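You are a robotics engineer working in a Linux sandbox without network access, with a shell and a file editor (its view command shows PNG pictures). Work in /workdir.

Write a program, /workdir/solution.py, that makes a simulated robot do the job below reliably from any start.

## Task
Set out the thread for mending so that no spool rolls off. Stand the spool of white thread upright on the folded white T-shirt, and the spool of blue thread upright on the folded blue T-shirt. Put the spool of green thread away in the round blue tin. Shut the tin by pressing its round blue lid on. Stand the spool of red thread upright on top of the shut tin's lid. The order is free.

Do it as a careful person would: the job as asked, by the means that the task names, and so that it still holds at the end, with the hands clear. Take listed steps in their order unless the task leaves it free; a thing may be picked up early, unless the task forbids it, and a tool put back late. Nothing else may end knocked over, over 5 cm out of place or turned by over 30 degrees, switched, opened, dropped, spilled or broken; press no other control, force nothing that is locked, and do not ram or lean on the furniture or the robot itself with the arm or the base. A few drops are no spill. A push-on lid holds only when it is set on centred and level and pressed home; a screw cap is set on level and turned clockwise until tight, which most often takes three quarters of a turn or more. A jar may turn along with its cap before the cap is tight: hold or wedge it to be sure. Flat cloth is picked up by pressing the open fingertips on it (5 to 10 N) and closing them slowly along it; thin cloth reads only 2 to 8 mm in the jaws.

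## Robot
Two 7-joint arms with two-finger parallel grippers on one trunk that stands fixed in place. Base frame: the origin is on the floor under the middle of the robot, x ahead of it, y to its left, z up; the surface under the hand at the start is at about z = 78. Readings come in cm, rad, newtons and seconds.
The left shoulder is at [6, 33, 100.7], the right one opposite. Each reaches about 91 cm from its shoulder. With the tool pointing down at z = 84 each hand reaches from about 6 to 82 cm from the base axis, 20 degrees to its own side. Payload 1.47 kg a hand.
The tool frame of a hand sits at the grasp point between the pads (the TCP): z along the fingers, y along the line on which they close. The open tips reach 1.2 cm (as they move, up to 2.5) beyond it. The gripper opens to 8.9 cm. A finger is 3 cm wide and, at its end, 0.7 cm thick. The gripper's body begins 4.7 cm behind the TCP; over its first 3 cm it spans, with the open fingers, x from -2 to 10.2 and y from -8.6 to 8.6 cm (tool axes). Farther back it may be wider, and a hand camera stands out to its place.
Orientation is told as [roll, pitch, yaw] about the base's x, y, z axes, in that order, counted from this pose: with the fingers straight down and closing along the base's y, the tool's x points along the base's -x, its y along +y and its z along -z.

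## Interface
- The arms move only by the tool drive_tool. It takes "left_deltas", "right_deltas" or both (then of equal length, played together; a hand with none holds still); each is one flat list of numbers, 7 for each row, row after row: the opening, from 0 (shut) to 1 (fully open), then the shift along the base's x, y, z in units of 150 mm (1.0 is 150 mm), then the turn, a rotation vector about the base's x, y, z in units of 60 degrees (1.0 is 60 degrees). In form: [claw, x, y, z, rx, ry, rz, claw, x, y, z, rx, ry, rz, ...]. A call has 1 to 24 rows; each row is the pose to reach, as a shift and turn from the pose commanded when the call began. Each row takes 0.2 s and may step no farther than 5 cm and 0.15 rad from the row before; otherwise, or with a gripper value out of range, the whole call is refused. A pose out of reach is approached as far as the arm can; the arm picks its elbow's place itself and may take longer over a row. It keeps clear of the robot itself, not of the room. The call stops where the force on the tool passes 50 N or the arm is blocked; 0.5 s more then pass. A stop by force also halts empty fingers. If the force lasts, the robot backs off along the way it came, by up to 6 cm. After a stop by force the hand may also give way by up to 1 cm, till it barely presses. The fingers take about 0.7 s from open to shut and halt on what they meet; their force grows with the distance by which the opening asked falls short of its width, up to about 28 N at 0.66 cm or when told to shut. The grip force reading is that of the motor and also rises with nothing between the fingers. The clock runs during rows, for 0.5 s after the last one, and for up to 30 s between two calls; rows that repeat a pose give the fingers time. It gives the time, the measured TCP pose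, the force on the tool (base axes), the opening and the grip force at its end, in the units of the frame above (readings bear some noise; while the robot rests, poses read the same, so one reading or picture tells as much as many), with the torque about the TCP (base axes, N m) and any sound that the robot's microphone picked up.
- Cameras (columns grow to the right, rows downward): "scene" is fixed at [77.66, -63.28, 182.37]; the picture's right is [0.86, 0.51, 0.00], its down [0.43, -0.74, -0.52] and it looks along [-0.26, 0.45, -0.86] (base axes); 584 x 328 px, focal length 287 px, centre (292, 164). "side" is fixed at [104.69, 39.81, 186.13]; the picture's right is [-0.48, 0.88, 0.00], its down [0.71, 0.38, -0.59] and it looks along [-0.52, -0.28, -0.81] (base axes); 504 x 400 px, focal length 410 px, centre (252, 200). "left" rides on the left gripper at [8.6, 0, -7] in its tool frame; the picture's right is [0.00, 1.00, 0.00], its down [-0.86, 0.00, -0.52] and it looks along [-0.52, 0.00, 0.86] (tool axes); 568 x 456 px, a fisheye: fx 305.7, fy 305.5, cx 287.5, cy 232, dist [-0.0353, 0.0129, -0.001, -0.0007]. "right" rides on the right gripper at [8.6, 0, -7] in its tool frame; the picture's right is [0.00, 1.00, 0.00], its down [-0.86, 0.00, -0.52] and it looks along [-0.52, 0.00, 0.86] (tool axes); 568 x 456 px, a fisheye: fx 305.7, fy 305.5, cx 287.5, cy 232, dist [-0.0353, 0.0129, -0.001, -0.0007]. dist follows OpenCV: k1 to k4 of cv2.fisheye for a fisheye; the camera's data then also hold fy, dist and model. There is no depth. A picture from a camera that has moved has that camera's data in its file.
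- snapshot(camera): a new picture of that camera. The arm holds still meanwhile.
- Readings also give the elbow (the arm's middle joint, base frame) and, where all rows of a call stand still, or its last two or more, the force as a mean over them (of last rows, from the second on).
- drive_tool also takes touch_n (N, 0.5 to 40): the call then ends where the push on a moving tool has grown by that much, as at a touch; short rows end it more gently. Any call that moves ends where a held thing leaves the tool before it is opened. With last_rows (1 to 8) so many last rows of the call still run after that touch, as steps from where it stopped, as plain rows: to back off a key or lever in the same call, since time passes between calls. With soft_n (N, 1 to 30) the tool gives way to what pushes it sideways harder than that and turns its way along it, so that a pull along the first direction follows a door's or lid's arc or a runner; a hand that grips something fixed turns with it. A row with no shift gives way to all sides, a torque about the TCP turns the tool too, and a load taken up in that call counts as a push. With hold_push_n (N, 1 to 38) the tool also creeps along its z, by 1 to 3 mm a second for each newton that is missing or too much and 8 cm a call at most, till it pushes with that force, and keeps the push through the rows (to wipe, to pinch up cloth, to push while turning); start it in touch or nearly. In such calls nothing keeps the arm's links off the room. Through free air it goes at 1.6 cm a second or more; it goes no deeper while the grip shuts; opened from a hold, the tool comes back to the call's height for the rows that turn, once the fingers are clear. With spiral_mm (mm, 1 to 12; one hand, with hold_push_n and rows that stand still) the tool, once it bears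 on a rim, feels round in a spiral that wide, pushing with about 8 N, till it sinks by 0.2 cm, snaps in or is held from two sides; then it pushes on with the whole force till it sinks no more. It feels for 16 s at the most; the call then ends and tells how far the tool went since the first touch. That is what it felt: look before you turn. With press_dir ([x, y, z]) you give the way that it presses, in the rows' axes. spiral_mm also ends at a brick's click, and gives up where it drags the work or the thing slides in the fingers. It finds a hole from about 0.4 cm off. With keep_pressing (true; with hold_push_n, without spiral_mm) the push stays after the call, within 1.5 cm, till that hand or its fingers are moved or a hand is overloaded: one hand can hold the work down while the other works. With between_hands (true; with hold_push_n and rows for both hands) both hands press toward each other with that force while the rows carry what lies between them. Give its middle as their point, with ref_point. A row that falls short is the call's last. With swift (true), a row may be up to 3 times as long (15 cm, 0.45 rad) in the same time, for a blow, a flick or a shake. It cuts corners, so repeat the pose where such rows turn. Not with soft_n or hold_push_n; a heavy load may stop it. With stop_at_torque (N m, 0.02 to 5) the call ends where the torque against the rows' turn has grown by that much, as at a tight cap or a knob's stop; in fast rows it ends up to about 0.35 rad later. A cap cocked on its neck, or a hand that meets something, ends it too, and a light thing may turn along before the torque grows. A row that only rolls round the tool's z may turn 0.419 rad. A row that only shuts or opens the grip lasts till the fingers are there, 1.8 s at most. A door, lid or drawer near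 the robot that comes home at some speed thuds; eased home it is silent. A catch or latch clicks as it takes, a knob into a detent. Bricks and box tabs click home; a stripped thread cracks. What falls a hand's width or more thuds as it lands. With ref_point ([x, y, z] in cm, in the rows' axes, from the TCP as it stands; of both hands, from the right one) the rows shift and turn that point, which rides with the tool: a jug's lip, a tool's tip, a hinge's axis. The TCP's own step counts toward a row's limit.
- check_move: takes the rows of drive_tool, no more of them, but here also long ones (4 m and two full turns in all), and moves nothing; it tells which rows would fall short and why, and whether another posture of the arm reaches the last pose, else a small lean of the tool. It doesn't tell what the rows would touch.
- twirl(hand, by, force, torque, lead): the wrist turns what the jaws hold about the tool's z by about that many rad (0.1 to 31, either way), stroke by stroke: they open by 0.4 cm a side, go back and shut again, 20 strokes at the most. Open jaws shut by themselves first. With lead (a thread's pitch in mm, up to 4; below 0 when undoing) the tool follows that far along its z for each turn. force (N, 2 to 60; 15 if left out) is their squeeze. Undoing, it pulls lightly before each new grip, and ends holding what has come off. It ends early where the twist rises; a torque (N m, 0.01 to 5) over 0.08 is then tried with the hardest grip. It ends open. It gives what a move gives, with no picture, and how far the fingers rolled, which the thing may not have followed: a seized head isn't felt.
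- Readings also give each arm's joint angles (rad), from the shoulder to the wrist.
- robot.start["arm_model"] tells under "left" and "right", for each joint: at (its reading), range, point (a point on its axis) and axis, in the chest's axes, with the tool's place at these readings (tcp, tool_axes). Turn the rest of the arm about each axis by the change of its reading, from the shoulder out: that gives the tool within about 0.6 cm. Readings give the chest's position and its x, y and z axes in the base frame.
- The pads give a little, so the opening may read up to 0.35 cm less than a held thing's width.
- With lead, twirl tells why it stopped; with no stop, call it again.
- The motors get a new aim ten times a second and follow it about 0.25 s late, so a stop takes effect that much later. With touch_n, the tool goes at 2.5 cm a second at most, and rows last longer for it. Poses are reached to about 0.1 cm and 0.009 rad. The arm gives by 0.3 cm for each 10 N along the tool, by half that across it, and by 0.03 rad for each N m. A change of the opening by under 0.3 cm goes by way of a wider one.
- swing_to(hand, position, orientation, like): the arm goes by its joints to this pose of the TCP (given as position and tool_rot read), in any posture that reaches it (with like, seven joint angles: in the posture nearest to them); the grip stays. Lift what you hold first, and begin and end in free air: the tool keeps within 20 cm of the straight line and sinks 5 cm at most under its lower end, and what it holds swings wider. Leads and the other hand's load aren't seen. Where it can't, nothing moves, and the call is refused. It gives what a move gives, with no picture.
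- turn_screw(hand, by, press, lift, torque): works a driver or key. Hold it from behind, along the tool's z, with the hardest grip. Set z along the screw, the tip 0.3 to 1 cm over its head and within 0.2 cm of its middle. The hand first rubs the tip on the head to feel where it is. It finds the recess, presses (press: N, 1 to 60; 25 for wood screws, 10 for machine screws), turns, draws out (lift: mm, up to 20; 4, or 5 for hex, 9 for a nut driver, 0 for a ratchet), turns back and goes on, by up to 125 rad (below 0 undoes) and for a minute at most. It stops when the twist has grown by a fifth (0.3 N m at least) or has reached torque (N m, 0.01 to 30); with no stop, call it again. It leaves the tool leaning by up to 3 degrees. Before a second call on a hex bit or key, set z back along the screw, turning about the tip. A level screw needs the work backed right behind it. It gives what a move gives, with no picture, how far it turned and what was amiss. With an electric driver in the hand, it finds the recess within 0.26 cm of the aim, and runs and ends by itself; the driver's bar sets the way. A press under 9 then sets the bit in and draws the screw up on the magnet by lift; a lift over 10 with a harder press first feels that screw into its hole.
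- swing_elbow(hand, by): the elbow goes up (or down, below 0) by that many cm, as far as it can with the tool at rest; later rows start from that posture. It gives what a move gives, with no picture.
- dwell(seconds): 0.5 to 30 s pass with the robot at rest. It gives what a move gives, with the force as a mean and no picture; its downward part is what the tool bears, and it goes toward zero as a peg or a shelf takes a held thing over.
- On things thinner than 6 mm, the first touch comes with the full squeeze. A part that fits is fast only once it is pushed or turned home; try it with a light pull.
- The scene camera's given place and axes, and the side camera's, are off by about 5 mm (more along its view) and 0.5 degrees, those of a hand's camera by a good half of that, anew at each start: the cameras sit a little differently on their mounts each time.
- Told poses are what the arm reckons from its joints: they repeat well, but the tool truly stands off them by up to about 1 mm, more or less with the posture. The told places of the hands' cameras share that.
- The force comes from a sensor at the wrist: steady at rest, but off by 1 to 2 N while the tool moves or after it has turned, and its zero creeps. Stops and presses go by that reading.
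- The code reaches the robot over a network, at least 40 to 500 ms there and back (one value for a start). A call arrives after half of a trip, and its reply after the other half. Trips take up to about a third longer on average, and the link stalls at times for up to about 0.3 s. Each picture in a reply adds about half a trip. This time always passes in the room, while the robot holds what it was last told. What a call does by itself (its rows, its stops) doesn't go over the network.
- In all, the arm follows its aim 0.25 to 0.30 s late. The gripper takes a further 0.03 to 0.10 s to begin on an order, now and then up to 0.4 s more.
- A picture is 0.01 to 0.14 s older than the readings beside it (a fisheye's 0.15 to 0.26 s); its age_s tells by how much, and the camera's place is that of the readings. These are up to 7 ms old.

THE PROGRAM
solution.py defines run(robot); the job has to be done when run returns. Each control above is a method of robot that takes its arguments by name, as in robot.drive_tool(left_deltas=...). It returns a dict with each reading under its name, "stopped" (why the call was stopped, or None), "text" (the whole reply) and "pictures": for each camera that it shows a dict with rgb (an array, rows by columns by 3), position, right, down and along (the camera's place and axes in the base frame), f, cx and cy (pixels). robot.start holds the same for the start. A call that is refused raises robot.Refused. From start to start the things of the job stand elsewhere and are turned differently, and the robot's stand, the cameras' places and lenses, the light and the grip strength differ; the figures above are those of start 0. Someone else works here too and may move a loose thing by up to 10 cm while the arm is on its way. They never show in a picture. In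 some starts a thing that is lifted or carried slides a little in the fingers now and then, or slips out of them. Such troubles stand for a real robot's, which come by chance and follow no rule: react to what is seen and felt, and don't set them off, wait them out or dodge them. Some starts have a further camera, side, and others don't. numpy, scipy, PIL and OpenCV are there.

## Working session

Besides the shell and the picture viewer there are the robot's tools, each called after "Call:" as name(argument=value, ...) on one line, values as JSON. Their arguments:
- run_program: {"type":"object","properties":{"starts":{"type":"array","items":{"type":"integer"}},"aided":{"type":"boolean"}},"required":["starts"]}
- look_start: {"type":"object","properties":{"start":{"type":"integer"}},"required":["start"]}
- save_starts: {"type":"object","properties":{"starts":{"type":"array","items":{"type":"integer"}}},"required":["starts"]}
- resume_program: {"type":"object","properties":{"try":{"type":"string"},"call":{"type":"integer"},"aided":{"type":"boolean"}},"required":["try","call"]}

Start 0 reads:
clock: 0.0
left_position: [32.97, 21.03, 117.51]
left_tool_rot: [0.002, 0.0, -0.002]
left_ft_force: [0.0, 0.0, 0.0]
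left_ft_torque: [0.0, 0.0, 0.0]
left_width: 8.88
left_gripper_force: 0.1
left_joint angles: [1.398, -0.703, -0.541, 1.909, -0.354, 1.847, -2.276]
left_elbow: [6.0, 48.79, 126.01]
right_position: [37.06, -12.68, 117.84]
right_tool_rot: [0.0, 0.0, 0.0]
right_ft_force: [0.0, 0.0, 0.0]
right_ft_torque: [0.0, 0.0, 0.0]
right_width: 8.88
right_gripper_force: 0.1
right_joint angles: [0.974, -0.311, -0.304, 1.728, -0.093, 1.709, -2.47]
right_elbow: [4.99, -37.31, 130.12]
chest position: [0.02, 0.0, 100.7]
chest axes: [[1.0, 0.0, 0.0], [0.0, 1.0, 0.0], [0.0, 0.0, 1.0]]
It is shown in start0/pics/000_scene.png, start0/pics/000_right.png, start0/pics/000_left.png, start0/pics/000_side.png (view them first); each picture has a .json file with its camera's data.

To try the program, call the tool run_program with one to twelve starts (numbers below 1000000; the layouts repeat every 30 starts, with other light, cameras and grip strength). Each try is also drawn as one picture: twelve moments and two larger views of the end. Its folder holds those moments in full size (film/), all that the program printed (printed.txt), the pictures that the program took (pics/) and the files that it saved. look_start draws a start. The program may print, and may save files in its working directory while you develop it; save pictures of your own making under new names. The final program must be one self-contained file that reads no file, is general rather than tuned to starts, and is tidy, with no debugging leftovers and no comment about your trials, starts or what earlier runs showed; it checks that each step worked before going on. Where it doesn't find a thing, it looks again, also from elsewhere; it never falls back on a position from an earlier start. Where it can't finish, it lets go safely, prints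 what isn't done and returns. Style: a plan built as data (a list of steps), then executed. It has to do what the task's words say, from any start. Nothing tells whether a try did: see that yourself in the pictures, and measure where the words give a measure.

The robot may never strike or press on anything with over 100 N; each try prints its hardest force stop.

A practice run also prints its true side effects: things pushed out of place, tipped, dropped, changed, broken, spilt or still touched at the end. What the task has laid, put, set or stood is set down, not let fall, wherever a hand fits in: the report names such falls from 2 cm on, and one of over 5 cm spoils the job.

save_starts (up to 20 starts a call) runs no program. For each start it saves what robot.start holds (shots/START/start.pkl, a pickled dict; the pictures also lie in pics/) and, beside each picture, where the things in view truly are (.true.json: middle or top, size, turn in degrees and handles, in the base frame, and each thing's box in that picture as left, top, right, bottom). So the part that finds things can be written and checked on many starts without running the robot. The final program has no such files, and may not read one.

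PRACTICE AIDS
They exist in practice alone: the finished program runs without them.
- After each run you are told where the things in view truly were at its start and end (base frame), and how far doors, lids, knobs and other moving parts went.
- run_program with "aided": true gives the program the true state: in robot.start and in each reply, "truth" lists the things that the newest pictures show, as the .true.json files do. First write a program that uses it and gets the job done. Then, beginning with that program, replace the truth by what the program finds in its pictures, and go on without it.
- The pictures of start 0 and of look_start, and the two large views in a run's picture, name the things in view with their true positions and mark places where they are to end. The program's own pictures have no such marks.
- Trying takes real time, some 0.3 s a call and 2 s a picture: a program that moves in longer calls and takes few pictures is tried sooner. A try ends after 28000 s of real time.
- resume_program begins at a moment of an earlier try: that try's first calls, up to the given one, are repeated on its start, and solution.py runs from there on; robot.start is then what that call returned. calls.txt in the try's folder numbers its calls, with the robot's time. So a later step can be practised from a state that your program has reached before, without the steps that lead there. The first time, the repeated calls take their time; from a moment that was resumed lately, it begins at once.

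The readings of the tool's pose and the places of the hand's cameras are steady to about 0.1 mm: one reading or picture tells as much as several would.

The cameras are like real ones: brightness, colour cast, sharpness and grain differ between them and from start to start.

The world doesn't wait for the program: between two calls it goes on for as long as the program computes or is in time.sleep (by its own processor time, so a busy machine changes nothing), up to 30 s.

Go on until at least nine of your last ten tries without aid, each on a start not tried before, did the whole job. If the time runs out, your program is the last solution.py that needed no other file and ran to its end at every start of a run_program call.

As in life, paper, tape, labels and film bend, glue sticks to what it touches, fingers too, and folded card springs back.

```bash
cd /workdir; ls -laR . | head -60; cat start0/pics/*.json; nproc; python3 -c "import cv2, scipy, numpy; print(cv2.__version__, scipy.__version__, numpy.__version__)"; python3 --version
```

```text
.:
total 16
drwxr-xr-x  4 agent agent 4096 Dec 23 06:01 .
drwxr-xr-x 22 root  root  4096 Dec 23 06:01 ..
drwxr-xr-x  2 agent agent 4096 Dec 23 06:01 pics
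drwxr-xr-x  3 agent agent 4096 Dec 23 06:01 start0

./pics:
total 8
drwxr-xr-x 2 agent agent 4096 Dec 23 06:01 .
drwxr-xr-x 4 agent agent 4096 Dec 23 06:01 ..

./start0:
total 12
drwxr-xr-x 3 agent agent 4096 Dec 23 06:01 .
drwxr-xr-x 4 agent agent 4096 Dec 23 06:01 ..
drwxr-xr-x 2 agent agent 4096 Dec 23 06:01 pics

./start0/pics:
total 1484
drwxr-xr-x 2 agent agent   4096 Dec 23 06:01 .
drwxr-xr-x 3 agent agent   4096 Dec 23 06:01 ..
-rw-r--r-- 1 agent agent    266 Jan  1  1970 000_left.json
-rw-r--r-- 1 agent agent 394132 Jan  1  1970 000_left.png
-rw-r--r-- 1 agent agent    272 Jan  1  1970 000_right.json
-rw-r--r-- 1 agent agent 408915 Jan  1  1970 000_right.png
-rw-r--r-- 1 agent agent    196 Jan  1  1970 000_scene.json
-rw-r--r-- 1 agent agent 309065 Jan  1  1970 000_scene.png
-rw-r--r-- 1 agent agent    196 Jan  1  1970 000_side.json
-rw-r--r-- 1 agent agent 372891 Jan  1  1970 000_side.png
{"position": [24.4, 21.11, 124.53], "right": [0.003, 1.0, 0.0022], "down": [0.8566, -0.0037, 0.516], "along": [0.516, 0.0004, -0.8566], "f": 305.7, "cx": 287.5, "cy": 232.0, "fy": 305.5, "dist": [-0.0353, 0.0129, -0.001, -0.0007], "model": "fisheye", "age_s": 0.194}{"position": [28.31, -12.59, 124.84], "right": [0.0013, 1.0, 0.0004], "down": [0.8566, -0.0013, 0.5159], "along": [0.5159, -0.0003, -0.8566], "f": 305.7, "cx": 287.5, "cy": 232.0, "fy": 305.5, "dist": [-0.0353, 0.0129, -0.001, -0.0007], "model": "fisheye", "age_s": 0.229}{"position": [77.66, -63.28, 182.37], "right": [0.8622, 0.5066, 0.0], "down": [0.4335, -0.7378, -0.5174], "along": [-0.2621, 0.4461, -0.8557], "f": 287.1, "cx": 292.0, "cy": 164.0, "age_s": 0.042}{"position": [104.69, 39.81, 186.13], "right": [-0.4759, 0.8795, 0.0], "down": [0.7082, 0.3832, -0.593], "along": [-0.5215, -0.2822, -0.8052], "f": 409.8,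 "cx": 252.0, "cy": 200.0, "age_s": 0.046}2
4.12.0 1.16.1 2.3.5
Python 3.13.15
```

View /workdir/start0/pics/000_scene.png

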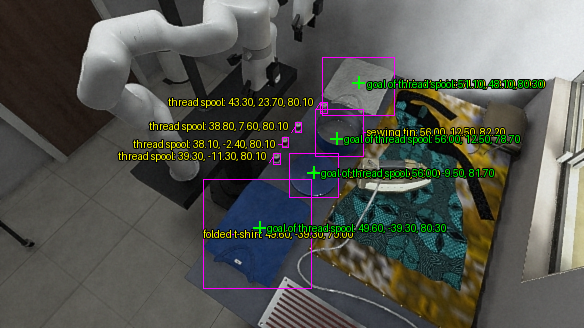

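View /workdir/start0/pics/000_right.png

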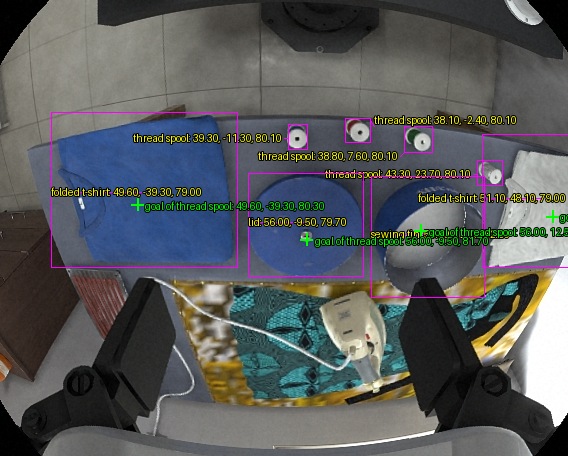

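View /workdir/start0/pics/000_left.png

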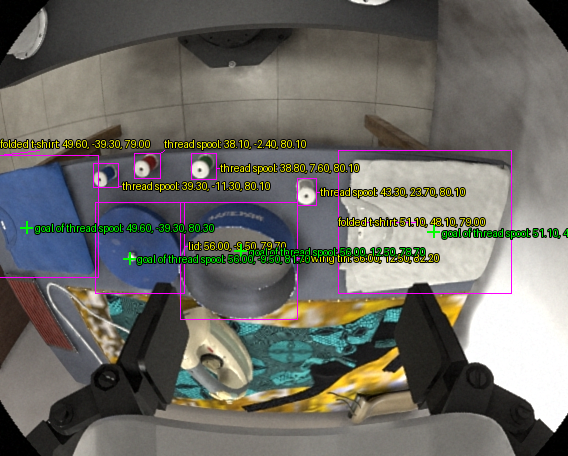

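View /workdir/start0/pics/000_side.png

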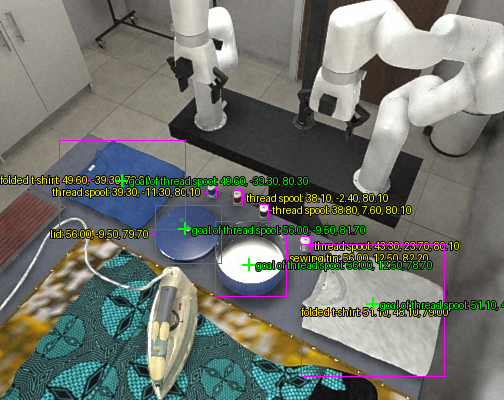

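Call:
save_starts(starts=[0,1,2,3,4,5,6,7,8,9,10,11,12,13,14,15,16,17,18,19])

```text
shots/0: start.pkl, pics/000_scene.true.json, pics/000_right.true.json, pics/000_left.true.json, pics/000_side.true.json
shots/1: start.pkl, pics/000_scene.true.json, pics/000_right.true.json, pics/000_left.true.json, pics/000_side.true.json
shots/2: start.pkl, pics/000_scene.true.json, pics/000_right.true.json, pics/000_left.true.json, pics/000_side.true.json
shots/3: start.pkl, pics/000_scene.true.json, pics/000_right.true.json, pics/000_left.true.json, pics/000_side.true.json
shots/4: start.pkl, pics/000_scene.true.json, pics/000_right.true.json, pics/000_left.true.json, pics/000_side.true.json
shots/5: start.pkl, pics/000_scene.true.json, pics/000_right.true.json, pics/000_left.true.json, pics/000_side.true.json
shots/6: start.pkl, pics/000_scene.true.json, pics/000_right.true.json, pics/000_left.true.json, pics/000_side.true.json
shots/7: start.pkl, pics/000_scene.true.json, pics/000_right.true.json, pics/000_left.true.json, pics/000_side.true.json
shots/8: start.pkl, pics/000_scene.true.json, pics/000_right.true.json, pics/000_left.true.json, pics/000_side.true.json
shots/9: start.pkl, pics/000_scene.true.json, pics/000_right.true.json, pics/000_left.true.json, pics/000_side.true.json
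shots/10: start.pkl, pics/000_scene.true.json, pics/000_right.true.json, pics/000_left.true.json, pics/000_side.true.json
shots/11: start.pkl, pics/000_scene.true.json, pics/000_right.true.json, pics/000_left.true.json, pics/000_side.true.json
shots/12: start.pkl, pics/000_scene.true.json, pics/000_right.true.json, pics/000_left.true.json, pics/000_side.true.json
shots/13: start.pkl, pics/000_scene.true.json, pics/000_right.true.json, pics/000_left.true.json, pics/000_side.true.json
shots/14: start.pkl, pics/000_scene.true.json, pics/000_right.true.json, pics/000_left.true.json, pics/000_side.true.json
shots/15: start.pkl, pics/000_scene.true.json, pics/000_right.true.json, pics/000_left.true.json, pics/000_side.true.json
shots/16: start.pkl, pics/000_scene.true.json, pics/000_right.true.json, pics/000_left.true.json, pics/000_side.true.json
shots/17: start.pkl, pics/000_scene.true.json, pics/000_right.true.json, pics/000_left.true.json, pics/000_side.true.json
shots/18: start.pkl, pics/000_scene.true.json, pics/000_right.true.json, pics/000_left.true.json, pics/000_side.true.json
shots/19: start.pkl, pics/000_scene.true.json, pics/000_right.true.json, pics/000_left.true.json, pics/000_side.true.json
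```

```bash
cd /workdir; ls -R shots/0; for c in scene right; do cat shots/0/pics/000_$c.true.json; echo; done; python3 -c "
import pickle
s=pickle.load(open('shots/0/start.pkl','rb'))
for k,v in s.items():
    if k=='pictures':
        for c,p in v.items(): print(c,{a:(b.shape if hasattr(b,'shape') and b.ndim>1 else b) for a,b in p.items()})
    else: print(k,':',v)
"
```

```text
shots/0:
pics
start.pkl

shots/0/pics:
000_left.json
000_left.png
000_left.true.json
000_right.json
000_right.png
000_right.true.json
000_scene.json
000_scene.png
000_scene.true.json
000_side.json
000_side.png
000_side.true.json
{"time_s": 0.0, "things": [{"name": "thread spool", "centre": [43.3, 23.7, 80.1], "size": [2.8, 2.8, 4.3], "yaw": -167.0, "tilt": 0, "foot_top_z": [78.0, 82.3], "box": [320, 102, 327, 113]}, {"name": "folded t-shirt", "centre": [51.1, 48.1, 79.0], "size": [28.6, 34.6, 2.0], "yaw": -176.0, "tilt": 0, "foot_top_z": [78.0, 80.0], "box": [322, 57, 394, 115]}, {"name": "thread spool", "centre": [39.3, -11.3, 80.1], "size": [2.8, 2.8, 4.3], "yaw": -57.0, "tilt": 0, "foot_top_z": [78.0, 82.3], "box": [273, 153, 280, 164]}, {"name": "folded t-shirt", "centre": [49.6, -39.3, 79.0], "size": [28.6, 34.6, 2.0], "yaw": -178.0, "tilt": 0, "foot_top_z": [78.0, 80.0], "box": [203, 179, 311, 288]}, {"name": "thread spool", "centre": [38.8, 7.6, 80.1], "size": [2.8, 2.8, 4.3], "yaw": 83.0, "tilt": 0, "foot_top_z": [78.0, 82.3], "box": [295, 122, 301, 132]}, {"name": "sewing tin", "centre": [56.0, 12.5, 82.2], "size": [19.6, 19.6, 8.5], "yaw": -90.0, "tilt": 0, "foot_top_z": [78.0, 86.5], "box": [315, 109, 363, 156]}, {"name": "thread spool", "centre": [38.1, -2.4, 80.1], "size": [2.8, 2.8, 4.3], "yaw": 10.0, "tilt": 0, "foot_top_z": [78.0, 82.3], "box": [282, 137, 288, 147]}, {"name":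 "lid", "centre": [56.0, -9.5, 79.7], "size": [20.2, 20.2, 3.4], "yaw": -90.0, "tilt": 0, "foot_top_z": [78.0, 81.4], "handles": [[56.0, -9.5, 80.9]], "box": [289, 153, 338, 197]}]}
{"time_s": 0.0, "things": [{"name": "thread spool", "centre": [43.3, 23.7, 80.1], "size": [2.8, 2.8, 4.3], "yaw": -167.0, "tilt": 0, "foot_top_z": [78.0, 82.3], "box": [477, 160, 502, 185]}, {"name": "folded t-shirt", "centre": [51.1, 48.1, 79.0], "size": [28.6, 34.6, 2.0], "yaw": -176.0, "tilt": 0, "foot_top_z": [78.0, 80.0], "box": [482, 134, 602, 267]}, {"name": "thread spool", "centre": [39.3, -11.3, 80.1], "size": [2.8, 2.8, 4.3], "yaw": -57.0, "tilt": 0, "foot_top_z": [78.0, 82.3], "box": [288, 124, 307, 149]}, {"name": "folded t-shirt", "centre": [49.6, -39.3, 79.0], "size": [28.6, 34.6, 2.0], "yaw": -178.0, "tilt": 0, "foot_top_z": [78.0, 80.0], "box": [51, 112, 237, 267]}, {"name": "thread spool", "centre": [38.8, 7.6, 80.1], "size": [2.8, 2.8, 4.3], "yaw": 83.0, "tilt": 0, "foot_top_z": [78.0, 82.3], "box": [404, 126, 432, 152]}, {"name": "sewing tin", "centre": [56.0, 12.5, 82.2], "size": [19.6, 19.6, 8.5], "yaw": -90.0, "tilt": 0, "foot_top_z": [78.0, 86.5], "box": [371, 176, 484, 297]}, {"name": "thread spool", "centre": [38.1, -2.4, 80.1], "size": [2.8, 2.8, 4.3], "yaw": 10.0, "tilt": 0, "foot_top_z": [78.0, 82.3], "box": [345, 118, 370, 142]}, {"name": "lid", "centre": [56.0, -9.5, 79.7], "size": [20.2, 20.2, 3.4], "yaw": -90.0, "tilt": 0, "foot_top_z": [78.0, 81.4], "handles": [[56.0, -9.5, 80.9]], "box": [248, 173, 363, 276]}]}
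stopped : None
text : clock: 0.0
left_position: [32.97, 21.03, 117.51]
left_tool_rot: [0.002, 0.0, -0.002]
left_ft_force: [0.0, 0.0, 0.0]
left_ft_torque: [0.0, 0.0, 0.0]
left_width: 8.88
left_gripper_force: 0.1
left_joint angles: [1.398, -0.703, -0.541, 1.909, -0.354, 1.847, -2.276]
left_elbow: [6.0, 48.79, 126.01]
right_position: [37.06, -12.68, 117.84]
right_tool_rot: [0.0, 0.0, 0.0]
right_ft_force: [0.0, 0.0, 0.0]
right_ft_torque: [0.0, 0.0, 0.0]
right_width: 8.88
right_gripper_force: 0.1
right_joint angles: [0.974, -0.311, -0.304, 1.728, -0.093, 1.709, -2.47]
right_elbow: [4.99, -37.31, 130.12]
chest position: [0.02, 0.0, 100.7]
chest axes: [[1.0, 0.0, 0.0], [0.0, 1.0, 0.0], [0.0, 0.0, 1.0]]
clock : 0.0
left_position : [32.97, 21.03, 117.51]
left_tool_rot : [0.002, 0.0, -0.002]
left_ft_force : [0.0, 0.0, 0.0]
left_ft_torque : [0.0, 0.0, 0.0]
left_width : 8.88
left_gripper_force : 0.1
left_joint angles : [1.398, -0.703, -0.541, 1.909, -0.354, 1.847, -2.276]
left_elbow : [6.0, 48.79, 126.01]
right_position : [37.06, -12.68, 117.84]
right_tool_rot : [0.0, 0.0, 0.0]
right_ft_force : [0.0, 0.0, 0.0]
right_ft_torque : [0.0, 0.0, 0.0]
right_width : 8.88
right_gripper_force : 0.1
right_joint angles : [0.974, -0.311, -0.304, 1.728, -0.093, 1.709, -2.47]
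right_elbow : [4.99, -37.31, 130.12]
chest position : [0.02, 0.0, 100.7]
chest axes : [[1.0, 0.0, 0.0], [0.0, 1.0, 0.0], [0.0, 0.0, 1.0]]
scene {'position': array([ 77.66, -63.28, 182.37]), 'right': array([0.8622, 0.5066, 0.    ]), 'down': array([ 0.4335, -0.7378, -0.5174]), 'along': array([-0.2621,  0.4461, -0.8557]), 'f': 287.1, 'cx': 292.0, 'cy': 164.0, 'age_s': 0.042, 'rgb': (328, 584, 3)}
right {'position': array([ 28.31, -12.59, 124.84]), 'right': array([1.3e-03, 1.0e+00, 4.0e-04]), 'down': array([ 0.8566, -0.0013,  0.5159]), 'along': array([ 5.159e-01, -3.000e-04, -8.566e-01]), 'f': 305.7, 'cx': 287.5, 'cy': 232.0, 'fy': 305.5, 'dist': array([-0.0353,  0.0129, -0.001 , -0.0007]), 'model': 'fisheye', 'age_s': 0.229, 'rgb': (456, 568, 3)}
left {'position': array([ 24.4 ,  21.11, 124.53]), 'right': array([0.003 , 1.    , 0.0022]), 'down': array([ 0.8566, -0.0037,  0.516 ]), 'along': array([ 5.160e-01,  4.000e-04, -8.566e-01]), 'f': 305.7, 'cx': 287.5, 'cy': 232.0, 'fy': 305.5, 'dist': array([-0.0353,  0.0129, -0.001 , -0.0007]), 'model': 'fisheye', 'age_s': 0.194, 'rgb': (456, 568, 3)}
side {'position': array([104.69,  39.81, 186.13]), 'right': array([-0.4759,  0.8795,  0.    ]), 'down': array([ 0.7082,  0.3832, -0.593 ]), 'along': array([-0.5215, -0.2822, -0.8052]), 'f': 409.8, 'cx': 252.0, 'cy': 200.0, 'age_s': 0.046, 'rgb': (400, 504, 3)}
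arm_model : {'left': {'at': [1.39836, -0.70319, -0.5414, 1.90887, -0.35465, 1.84569, -2.27504], 'range': [[-3.05433, 3.05433], [-2.02458, 2.05949], [-3.05433, 3.05433], [-0.05236, 3.15905], [-3.05433, 3.05433], [-1.65806, 3.10669], [-3.05433, 3.05433]], 'point': [[6.0, 33.0, 0.0], [6.0, 33.0, 0.0], [2.75, 51.67, 22.35], [6.0, 48.75, 25.26], [28.08, 26.79, 41.5], [28.08, 26.79, 41.5], [32.98, 21.01, 31.79]], 'axis': [[0.0, 0.0, -1.0], [0.9852, 0.1716, 0.0], [0.1109, -0.6371, -0.7628], [0.7768, 0.5343, -0.3333], [-0.6216, 0.7354, -0.2699], [0.7635, 0.6458, 0.0012], [0.0002, -0.002, 1.0]], 'slides': [False, False, False, False, False, False, False], 'tcp': [32.98, 21.04, 16.81], 'tool_axes': [[-1.0, 0.0022, 0.0002], [0.0022, 1.0, 0.002], [-0.0002, 0.002, -1.0]]}, 'right': {'at': [0.97459, -0.31015, -0.30351, 1.72823, -0.09163, 1.70955, -2.46877], 'range': [[-3.05433, 3.05433], [-2.02458, 2.05949], [-3.05433, 3.05433], [-0.05236, 3.15905], [-3.05433, 3.05433], [-1.65806, 3.10669], [-3.05433, 3.05433]], 'point': [[6.0, -33.0, 0.0], [6.0, -33.0, 0.0], [0.98, -40.4, 27.9], [4.96, -37.33, 29.43], [31.11, -17.44, 41.81], [31.11, -17.44, 41.81], [37.06, -12.7, 32.11]], 'axis': [[0.0, 0.0, 1.0], [-0.8275, 0.5615, 0.0], [-0.1713, -0.2525, 0.9523], [-0.6299, 0.7713, 0.0912], [0.7751, 0.6166, 0.1383], [-0.6226, 0.7825, 0.0005], [-0.0003, 0.0004, -1.0]], 'slides': [False, False, False, False, False, False, False], 'tcp': [37.05, -12.7, 17.13], 'tool_axes': [[-1.0, 0.0007, 0.0003], [0.0007, 1.0, 0.0004], [-0.0003, 0.0004, -1.0]]}}
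```

```bash
cd /workdir; cat > dump.py <<'E'
import json,glob,pickle,sys,os
for s in sorted(int(x) for x in os.listdir('shots')):
    th={}
    st=pickle.load(open(f'shots/{s}/start.pkl','rb'))
    for f in glob.glob(f'shots/{s}/pics/*.true.json'):
        for t in json.load(open(f))['things']:
            th[(t['name'],tuple(t['centre']))]=t
    print('==',s,list(st['pictures']),st['left_position'],st['right_position'],st['chest position'])
    for k in sorted(th):
        t=th[k]; print('   ',t['name'],t['centre'],t['size'],t['yaw'],t['tilt'],t['foot_top_z'],t.get('handles',''))
E
python3 dump.py
```

```text
== 0 ['scene', 'right', 'left', 'side'] [32.97, 21.03, 117.51] [37.06, -12.68, 117.84] [0.02, 0.0, 100.7]
    folded t-shirt [49.6, -39.3, 79.0] [28.6, 34.6, 2.0] -178.0 0 [78.0, 80.0] 
    folded t-shirt [51.1, 48.1, 79.0] [28.6, 34.6, 2.0] -176.0 0 [78.0, 80.0] 
    lid [56.0, -9.5, 79.7] [20.2, 20.2, 3.4] -90.0 0 [78.0, 81.4] [[56.0, -9.5, 80.9]]
    sewing tin [56.0, 12.5, 82.2] [19.6, 19.6, 8.5] -90.0 0 [78.0, 86.5] 
    thread spool [38.1, -2.4, 80.1] [2.8, 2.8, 4.3] 10.0 0 [78.0, 82.3] 
    thread spool [38.8, 7.6, 80.1] [2.8, 2.8, 4.3] 83.0 0 [78.0, 82.3] 
    thread spool [39.3, -11.3, 80.1] [2.8, 2.8, 4.3] -57.0 0 [78.0, 82.3] 
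    thread spool [43.3, 23.7, 80.1] [2.8, 2.8, 4.3] -167.0 0 [78.0, 82.3] 
== 1 ['scene', 'right', 'left', 'side'] [33.51, 20.25, 115.49] [36.94, -12.94, 112.47] [0.02, 0.0, 100.7]
    folded t-shirt [46.0, -38.0, 79.0] [28.6, 34.6, 2.0] 0.0 0 [78.0, 80.0] 
    folded t-shirt [46.5, 41.0, 79.0] [28.6, 34.6, 2.0] 0.0 0 [78.0, 80.0] 
    lid [51.0, -9.5, 79.7] [20.2, 20.2, 3.4] -90.0 0 [78.0, 81.4] [[51.0, -9.5, 80.9]]
    sewing tin [51.0, 12.5, 82.2] [19.6, 19.6, 8.5] -90.0 0 [78.0, 86.5] 
    thread spool [33.5, 17.9, 80.1] [2.8, 2.8, 4.3] 120.0 0 [78.0, 82.3] 
    thread spool [36.1, -10.6, 80.1] [2.8, 2.8, 4.3] 12.0 0 [78.0, 82.3] 
    thread spool [36.1, 0.7, 80.1] [2.8, 2.8, 4.3] -32.0 0 [78.0, 82.3] 
    thread spool [37.2, -17.5, 80.1] [2.8, 2.8, 4.3] -165.0 0 [78.0, 82.3] 
== 2 ['scene', 'right', 'left', 'side'] [36.06, 15.1, 118.09] [36.79, -13.37, 117.27] [0.01, -0.0, 100.71]
    folded t-shirt [51.1, -43.9, 79.0] [28.6, 34.6, 2.0] -2.0 0 [78.0, 80.0] 
    folded t-shirt [51.5, 41.0, 79.0] [28.6, 34.6, 2.0] 0.0 0 [78.0, 80.0] 
    lid [56.0, -9.5, 79.7] [20.2, 20.2, 3.4] -90.0 0 [78.0, 81.4] [[56.0, -9.5, 80.9]]
    sewing tin [56.0, 12.5, 82.2] [19.6, 19.6, 8.5] -90.0 0 [78.0, 86.5] 
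    thread spool [39.1, -12.5, 80.1] [2.8, 2.8, 4.3] 146.0 0 [78.0, 82.3] 
    thread spool [42.2, 2.4, 80.1] [2.8, 2.8, 4.3] -9.0 0 [78.0, 82.3] 
    thread spool [42.8, -22.3, 80.1] [2.8, 2.8, 4.3] 21.0 0 [78.0, 82.3] 
    thread spool [43.1, 15.5, 80.1] [2.8, 2.8, 4.3] -99.0 0 [78.0, 82.3] 
== 3 ['scene', 'right', 'left', 'side'] [40.59, 22.25, 108.12] [37.52, -11.25, 117.66] [-0.01, 0.0, 100.7]
    folded t-shirt [51.0, -38.0, 79.0] [28.6, 34.6, 2.0] 0.0 0 [78.0, 80.0] 
    folded t-shirt [51.2, 49.6, 79.0] [28.6, 34.6, 2.0] -91.0 0 [78.0, 80.0] 
    lid [56.0, -9.5, 79.7] [20.2, 20.2, 3.4] -90.0 0 [78.0, 81.4] [[56.0, -9.5, 80.9]]
    sewing tin [56.0, 12.5, 82.2] [19.6, 19.6, 8.5] -90.0 0 [78.0, 86.5] 
    thread spool [40.7, -0.5, 80.1] [2.8, 2.8, 4.3] -44.0 0 [78.0, 82.3] 
    thread spool [41.8, 20.4, 80.1] [2.8, 2.8, 4.3] 96.0 0 [78.0, 82.3] 
    thread spool [42.2, -7.8, 80.1] [2.8, 2.8, 4.3] 113.0 0 [78.0, 82.3] 
    thread spool [46.4, 26.7, 80.1] [2.8, 2.8, 4.3] -79.0 0 [78.0, 82.3] 
== 4 ['scene', 'right', 'left', 'side'] [41.81, 19.92, 108.68] [38.0, -9.48, 115.81] [-0.01, -0.01, 100.7]
    folded t-shirt [46.0, -38.0, 79.0] [28.6, 34.6, 2.0] 0.0 0 [78.0, 80.0] 
    folded t-shirt [46.5, 41.0, 79.0] [28.6, 34.6, 2.0] 0.0 0 [78.0, 80.0] 
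    lid [51.0, -9.5, 79.7] [20.2, 20.2, 3.4] -90.0 0 [78.0, 81.4] [[51.0, -9.5, 80.9]]
    sewing tin [51.0, 12.5, 82.2] [19.6, 19.6, 8.5] -90.0 0 [78.0, 86.5] 
    thread spool [33.5, -11.7, 80.1] [2.8, 2.8, 4.3] 39.0 0 [78.0, 82.3] 
    thread spool [33.5, -3.6, 80.1] [2.8, 2.8, 4.3] -19.0 0 [78.0, 82.3] 
    thread spool [35.0, 3.7, 80.1] [2.8, 2.8, 4.3] -24.0 0 [78.0, 82.3] 
    thread spool [35.0, 11.4, 80.1] [2.8, 2.8, 4.3] 100.0 0 [78.0, 82.3] 
== 5 ['scene', 'right', 'left', 'side'] [34.56, 18.34, 117.52] [35.62, -16.26, 118.59] [0.02, 0.01, 100.68]
    folded t-shirt [49.5, 49.8, 79.0] [28.6, 34.6, 2.0] 169.0 0 [78.0, 80.0] 
    folded t-shirt [51.0, -38.0, 79.0] [28.6, 34.6, 2.0] 0.0 0 [78.0, 80.0] 
    lid [56.0, -9.5, 79.7] [20.2, 20.2, 3.4] -90.0 0 [78.0, 81.4] [[56.0, -9.5, 80.9]]
    sewing tin [56.0, 12.5, 82.2] [19.6, 19.6, 8.5] -90.0 0 [78.0, 86.5] 
    thread spool [38.3, -6.2, 80.1] [2.8, 2.8, 4.3] 22.0 0 [78.0, 82.3] 
    thread spool [39.5, -16.0, 80.1] [2.8, 2.8, 4.3] 145.0 0 [78.0, 82.3] 
    thread spool [39.6, 18.2, 80.1] [2.8, 2.8, 4.3] 174.0 0 [78.0, 82.3] 
    thread spool [41.2, 1.2, 80.1] [2.8, 2.8, 4.3] 139.0 0 [78.0, 82.3] 
== 6 ['scene', 'right', 'left', 'side'] [35.79, 15.78, 115.22] [37.25, -12.09, 107.89] [0.01, 0.0, 100.7]
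    folded t-shirt [53.6, -44.5, 79.0] [28.6, 34.6, 2.0] 177.0 0 [78.0, 80.0] 
    folded t-shirt [55.6, 45.2, 79.0] [28.6, 34.6, 2.0] -4.0 0 [78.0, 80.0] 
    lid [61.0, -9.5, 79.7] [20.2, 20.2, 3.4] -90.0 0 [78.0, 81.4] [[61.0, -9.5, 80.9]]
    sewing tin [61.0, 12.5, 82.2] [19.6, 19.6, 8.5] -90.0 0 [78.0, 86.5] 
    thread spool [43.3, 8.0, 80.1] [2.8, 2.8, 4.3] -169.0 0 [78.0, 82.3] 
    thread spool [45.8, 21.7, 80.1] [2.8, 2.8, 4.3] 33.0 0 [78.0, 82.3] 
    thread spool [46.6, 0.7, 80.1] [2.8, 2.8, 4.3] 120.0 0 [78.0, 82.3] 
    thread spool [46.9, -13.0, 80.1] [2.8, 2.8, 4.3] -148.0 0 [78.0, 82.3] 
== 7 ['scene', 'right', 'left', 'side'] [41.13, 21.25, 108.22] [36.86, -13.24, 108.58] [-0.01, -0.01, 100.7]
    folded t-shirt [51.0, -38.0, 79.0] [28.6, 34.6, 2.0] 0.0 0 [78.0, 80.0] 
    folded t-shirt [51.5, 41.0, 79.0] [28.6, 34.6, 2.0] 0.0 0 [78.0, 80.0] 
    lid [56.0, -9.5, 79.7] [20.2, 20.2, 3.4] -90.0 0 [78.0, 81.4] [[56.0, -9.5, 80.9]]
    sewing tin [56.0, 12.5, 82.2] [19.6, 19.6, 8.5] -90.0 0 [78.0, 86.5] 
    thread spool [38.4, 6.1, 80.1] [2.8, 2.8, 4.3] 76.0 0 [78.0, 82.3] 
    thread spool [38.4, 17.4, 80.1] [2.8, 2.8, 4.3] 102.0 0 [78.0, 82.3] 
    thread spool [41.2, -17.8, 80.1] [2.8, 2.8, 4.3] -82.0 0 [78.0, 82.3] 
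    thread spool [41.4, -6.6, 80.1] [2.8, 2.8, 4.3] 20.0 0 [78.0, 82.3] 
== 8 ['scene', 'right', 'left', 'side'] [36.09, 15.22, 108.3] [37.16, -12.65, 117.2] [0.01, 0.01, 100.7]
    folded t-shirt [49.8, -42.0, 79.0] [28.6, 34.6, 2.0] 180.0 0 [78.0, 80.0] 
    folded t-shirt [51.5, 41.0, 79.0] [28.6, 34.6, 2.0] 0.0 0 [78.0, 80.0] 
    lid [56.0, -9.5, 79.7] [20.2, 20.2, 3.4] -90.0 0 [78.0, 81.4] [[56.0, -9.5, 80.9]]
    sewing tin [56.0, 12.5, 82.2] [19.6, 19.6, 8.5] -90.0 0 [78.0, 86.5] 
    thread spool [39.8, -8.7, 80.1] [2.8, 2.8, 4.3] 126.0 0 [78.0, 82.3] 
    thread spool [40.4, 20.1, 80.1] [2.8, 2.8, 4.3] 121.0 0 [78.0, 82.3] 
    thread spool [40.5, 7.5, 80.1] [2.8, 2.8, 4.3] -36.0 0 [78.0, 82.3] 
    thread spool [42.6, -20.2, 80.1] [2.8, 2.8, 4.3] 83.0 0 [78.0, 82.3] 
== 9 ['scene', 'right', 'left', 'side'] [36.28, 14.85, 115.65] [37.23, -12.04, 114.9] [0.01, 0.01, 100.7]
    folded t-shirt [51.0, -38.0, 79.0] [28.6, 34.6, 2.0] 0.0 0 [78.0, 80.0] 
    folded t-shirt [51.5, 41.0, 79.0] [28.6, 34.6, 2.0] 0.0 0 [78.0, 80.0] 
    lid [56.0, -9.5, 79.7] [20.2, 20.2, 3.4] -90.0 0 [78.0, 81.4] [[56.0, -9.5, 80.9]]
    sewing tin [56.0, 12.5, 82.2] [19.6, 19.6, 8.5] -90.0 0 [78.0, 86.5] 
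    thread spool [39.3, 3.9, 80.1] [2.8, 2.8, 4.3] -110.0 0 [78.0, 82.3] 
    thread spool [42.3, 12.9, 80.1] [2.8, 2.8, 4.3] -71.0 0 [78.0, 82.3] 
    thread spool [42.6, -2.6, 80.1] [2.8, 2.8, 4.3] 123.0 0 [78.0, 82.3] 
    thread spool [42.9, -8.2, 80.1] [2.8, 2.8, 4.3] -171.0 0 [78.0, 82.3] 
== 10 ['scene', 'right', 'left', 'side'] [36.23, 14.85, 109.73] [36.45, -14.41, 118.37] [0.0, 0.0, 100.69]
    folded t-shirt [48.7, -47.0, 79.0] [28.6, 34.6, 2.0] 6.0 0 [78.0, 80.0] 
    folded t-shirt [51.5, 36.0, 79.0] [28.6, 34.6, 2.0] 0.0 0 [78.0, 80.0] 
    lid [56.0, -14.5, 79.7] [20.2, 20.2, 3.4] -90.0 0 [78.0, 81.4] [[56.0, -14.5, 80.9]]
    sewing tin [56.0, 7.5, 82.2] [19.6, 19.6, 8.5] -90.0 0 [78.0, 86.5] 
    thread spool [39.0, 0.5, 80.1] [2.8, 2.8, 4.3] -76.0 0 [78.0, 82.3] 
    thread spool [39.7, -5.4, 80.1] [2.8, 2.8, 4.3] 133.0 0 [78.0, 82.3] 
    thread spool [40.0, 5.8, 80.1] [2.8, 2.8, 4.3] -77.0 0 [78.0, 82.3] 
    thread spool [41.6, -15.5, 80.1] [2.8, 2.8, 4.3] -159.0 0 [78.0, 82.3] 
== 11 ['scene', 'right', 'left', 'side'] [35.4, 16.7, 111.86] [37.49, -11.4, 110.39] [-0.01, 0.01, 100.71]
    folded t-shirt [48.7, -44.4, 79.0] [28.6, 34.6, 2.0] -173.0 0 [78.0, 80.0] 
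    folded t-shirt [51.5, 46.0, 79.0] [28.6, 34.6, 2.0] 0.0 0 [78.0, 80.0] 
    lid [56.0, -4.5, 79.7] [20.2, 20.2, 3.4] -90.0 0 [78.0, 81.4] [[56.0, -4.5, 80.9]]
    sewing tin [56.0, 17.5, 82.2] [19.6, 19.6, 8.5] -90.0 0 [78.0, 86.5] 
    thread spool [38.9, 2.0, 80.1] [2.8, 2.8, 4.3] 83.0 0 [78.0, 82.3] 
    thread spool [39.9, 20.0, 80.1] [2.8, 2.8, 4.3] 53.0 0 [78.0, 82.3] 
    thread spool [40.1, 6.7, 80.1] [2.8, 2.8, 4.3] -156.0 0 [78.0, 82.3] 
    thread spool [42.6, -7.6, 80.1] [2.8, 2.8, 4.3] -47.0 0 [78.0, 82.3] 
== 12 ['scene', 'right', 'left', 'side'] [33.61, 20.1, 114.42] [36.85, -13.2, 114.22] [-0.01, 0.02, 100.7]
    folded t-shirt [51.0, -38.0, 79.0] [28.6, 34.6, 2.0] 0.0 0 [78.0, 80.0] 
    folded t-shirt [51.5, 41.0, 79.0] [28.6, 34.6, 2.0] 0.0 0 [78.0, 80.0] 
    lid [56.0, -9.5, 79.7] [20.2, 20.2, 3.4] -90.0 0 [78.0, 81.4] [[56.0, -9.5, 80.9]]
    sewing tin [56.0, 12.5, 82.2] [19.6, 19.6, 8.5] -90.0 0 [78.0, 86.5] 
    thread spool [39.3, 19.4, 80.1] [2.8, 2.8, 4.3] -71.0 0 [78.0, 82.3] 
    thread spool [40.6, 9.2, 80.1] [2.8, 2.8, 4.3] 79.0 0 [78.0, 82.3] 
    thread spool [41.0, -12.3, 80.1] [2.8, 2.8, 4.3] -59.0 0 [78.0, 82.3] 
    thread spool [42.1, 2.4, 80.1] [2.8, 2.8, 4.3] 148.0 0 [78.0, 82.3] 
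== 13 ['scene', 'right', 'left', 'side'] [39.13, 24.75, 110.17] [37.79, -10.36, 109.45] [0.01, -0.0, 100.7]
    folded t-shirt [44.4, -49.7, 79.0] [28.6, 34.6, 2.0] -175.0 0 [78.0, 80.0] 
    folded t-shirt [46.5, 41.0, 79.0] [28.6, 34.6, 2.0] 0.0 0 [78.0, 80.0] 
    lid [51.0, -9.5, 79.7] [20.2, 20.2, 3.4] -90.0 0 [78.0, 81.4] [[51.0, -9.5, 80.9]]
    sewing tin [51.0, 12.5, 82.2] [19.6, 19.6, 8.5] -90.0 0 [78.0, 86.5] 
    thread spool [34.4, 0.7, 80.1] [2.8, 2.8, 4.3] 36.0 0 [78.0, 82.3] 
    thread spool [34.9, -6.0, 80.1] [2.8, 2.8, 4.3] -118.0 0 [78.0, 82.3] 
    thread spool [35.5, 7.5, 80.1] [2.8, 2.8, 4.3] -6.0 0 [78.0, 82.3] 
    thread spool [37.1, 16.7, 80.1] [2.8, 2.8, 4.3] 158.0 0 [78.0, 82.3] 
== 14 ['scene', 'right', 'left', 'side'] [35.16, 17.21, 117.31] [38.29, -8.08, 108.63] [-0.02, 0.01, 100.71]
    folded t-shirt [48.7, 49.8, 79.0] [28.6, 34.6, 2.0] -174.0 0 [78.0, 80.0] 
    folded t-shirt [51.0, -38.0, 79.0] [28.6, 34.6, 2.0] 0.0 0 [78.0, 80.0] 
    lid [56.0, -9.5, 79.7] [20.2, 20.2, 3.4] -90.0 0 [78.0, 81.4] [[56.0, -9.5, 80.9]]
    sewing tin [56.0, 12.5, 82.2] [19.6, 19.6, 8.5] -90.0 0 [78.0, 86.5] 
    thread spool [40.1, 10.3, 80.1] [2.8, 2.8, 4.3] 95.0 0 [78.0, 82.3] 
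    thread spool [40.8, 21.2, 80.1] [2.8, 2.8, 4.3] -82.0 0 [78.0, 82.3] 
    thread spool [42.8, -15.5, 80.1] [2.8, 2.8, 4.3] 22.0 0 [78.0, 82.3] 
    thread spool [43.1, 5.7, 80.1] [2.8, 2.8, 4.3] -11.0 0 [78.0, 82.3] 
== 15 ['scene', 'right', 'left', 'side'] [42.33, 18.67, 108.35] [36.96, -12.76, 118.43] [-0.0, 0.01, 100.68]
    folded t-shirt [51.0, -38.0, 79.0] [28.6, 34.6, 2.0] 0.0 0 [78.0, 80.0] 
    folded t-shirt [51.5, 41.0, 79.0] [28.6, 34.6, 2.0] 0.0 0 [78.0, 80.0] 
    lid [56.0, -9.5, 79.7] [20.2, 20.2, 3.4] -90.0 0 [78.0, 81.4] [[56.0, -9.5, 80.9]]
    sewing tin [56.0, 12.5, 82.2] [19.6, 19.6, 8.5] -90.0 0 [78.0, 86.5] 
    thread spool [39.3, 10.4, 80.1] [2.8, 2.8, 4.3] 28.0 0 [78.0, 82.3] 
    thread spool [40.1, -17.1, 80.1] [2.8, 2.8, 4.3] 105.0 0 [78.0, 82.3] 
    thread spool [41.5, -8.9, 80.1] [2.8, 2.8, 4.3] -166.0 0 [78.0, 82.3] 
    thread spool [41.5, 2.8, 80.1] [2.8, 2.8, 4.3] 29.0 0 [78.0, 82.3] 
== 16 ['scene', 'right', 'left', 'side'] [34.59, 18.3, 110.25] [37.99, -9.48, 108.97] [0.0, 0.01, 100.7]
    folded t-shirt [46.0, -33.0, 79.0] [28.6, 34.6, 2.0] 0.0 0 [78.0, 80.0] 
    folded t-shirt [48.9, 48.9, 79.0] [28.6, 34.6, 2.0] -177.0 0 [78.0, 80.0] 
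    lid [51.0, -4.5, 79.7] [20.2, 20.2, 3.4] -90.0 0 [78.0, 81.4] [[51.0, -4.5, 80.9]]
    sewing tin [51.0, 17.5, 82.2] [19.6, 19.6, 8.5] -90.0 0 [78.0, 86.5] 
    thread spool [34.5, -0.9, 80.1] [2.8, 2.8, 4.3] -128.0 0 [78.0, 82.3] 
    thread spool [34.6, -12.7, 80.1] [2.8, 2.8, 4.3] -160.0 0 [78.0, 82.3] 
    thread spool [36.0, 11.0, 80.1] [2.8, 2.8, 4.3] -90.0 0 [78.0, 82.3] 
    thread spool [36.8, 18.1, 80.1] [2.8, 2.8, 4.3] 6.0 0 [78.0, 82.3] 
== 17 ['scene', 'right', 'left', 'side'] [39.19, 24.61, 109.86] [36.84, -13.36, 114.21] [0.01, 0.0, 100.71]
    folded t-shirt [46.0, -38.0, 79.0] [28.6, 34.6, 2.0] 0.0 0 [78.0, 80.0] 
    folded t-shirt [46.5, 41.0, 79.0] [28.6, 34.6, 2.0] 0.0 0 [78.0, 80.0] 
    lid [51.0, -9.5, 79.7] [20.2, 20.2, 3.4] -90.0 0 [78.0, 81.4] [[51.0, -9.5, 80.9]]
    sewing tin [51.0, 12.5, 82.2] [19.6, 19.6, 8.5] -90.0 0 [78.0, 86.5] 
    thread spool [35.1, 20.3, 80.1] [2.8, 2.8, 4.3] -112.0 0 [78.0, 82.3] 
    thread spool [35.3, -15.5, 80.1] [2.8, 2.8, 4.3] 52.0 0 [78.0, 82.3] 
    thread spool [36.8, 11.8, 80.1] [2.8, 2.8, 4.3] 50.0 0 [78.0, 82.3] 
    thread spool [37.1, -6.1, 80.1] [2.8, 2.8, 4.3] -24.0 0 [78.0, 82.3] 
== 18 ['scene', 'right', 'left', 'side'] [36.09, 15.26, 113.24] [37.76, -10.31, 113.85] [-0.01, 0.0, 100.7]
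    folded t-shirt [42.7, -41.1, 79.0] [28.6, 34.6, 2.0] -179.0 0 [78.0, 80.0] 
    folded t-shirt [46.5, 41.0, 79.0] [28.6, 34.6, 2.0] 0.0 0 [78.0, 80.0] 
    lid [51.0, -9.5, 79.7] [20.2, 20.2, 3.4] -90.0 0 [78.0, 81.4] [[51.0, -9.5, 80.9]]
    sewing tin [51.0, 12.5, 82.2] [19.6, 19.6, 8.5] -90.0 0 [78.0, 86.5] 
    thread spool [33.4, 8.6, 80.1] [2.8, 2.8, 4.3] -46.0 0 [78.0, 82.3] 
    thread spool [34.1, 19.3, 80.1] [2.8, 2.8, 4.3] 141.0 0 [78.0, 82.3] 
    thread spool [34.6, -11.7, 80.1] [2.8, 2.8, 4.3] -84.0 0 [78.0, 82.3] 
    thread spool [36.7, -19.0, 80.1] [2.8, 2.8, 4.3] 31.0 0 [78.0, 82.3] 
== 19 ['scene', 'right', 'left', 'side'] [32.41, 21.92, 117.84] [38.04, -9.0, 118.17] [0.01, 0.01, 100.7]
    folded t-shirt [51.0, -33.0, 79.0] [28.6, 34.6, 2.0] 0.0 0 [78.0, 80.0] 
    folded t-shirt [51.5, 46.0, 79.0] [28.6, 34.6, 2.0] 0.0 0 [78.0, 80.0] 
    lid [56.0, -4.5, 79.7] [20.2, 20.2, 3.4] -90.0 0 [78.0, 81.4] [[56.0, -4.5, 80.9]]
    sewing tin [56.0, 17.5, 82.2] [19.6, 19.6, 8.5] -90.0 0 [78.0, 86.5] 
    thread spool [38.4, 1.4, 80.1] [2.8, 2.8, 4.3] -88.0 0 [78.0, 82.3] 
    thread spool [38.8, 17.0, 80.1] [2.8, 2.8, 4.3] -58.0 0 [78.0, 82.3] 
    thread spool [39.3, 9.2, 80.1] [2.8, 2.8, 4.3] 83.0 0 [78.0, 82.3] 
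    thread spool [40.1, -10.8, 80.1] [2.8, 2.8, 4.3] -101.0 0 [78.0, 82.3] 
```

```bash
cd /workdir; mkdir -p v; python3 -c "
import pickle,numpy as np,cv2
for cam in ['right','left','scene']:
  for b in range(2):
    ims=[]
    for s in range(b*10,b*10+10):
        st=pickle.load(open(f'shots/{s}/start.pkl','rb'))
        im=st['pictures'][cam]['rgb'][:,:,::-1].copy()
        cv2.putText(im,str(s),(10,30),0,1,(0,0,255),2)
        ims.append(im)
    while len(ims)<12: ims.append(ims[0]*0)
    cv2.imwrite(f'v/m_{cam}{b}.png',np.vstack([np.hstack(ims[i*3:i*3+3]) for i in range(4)]))
"
```

```text
(no output)
```

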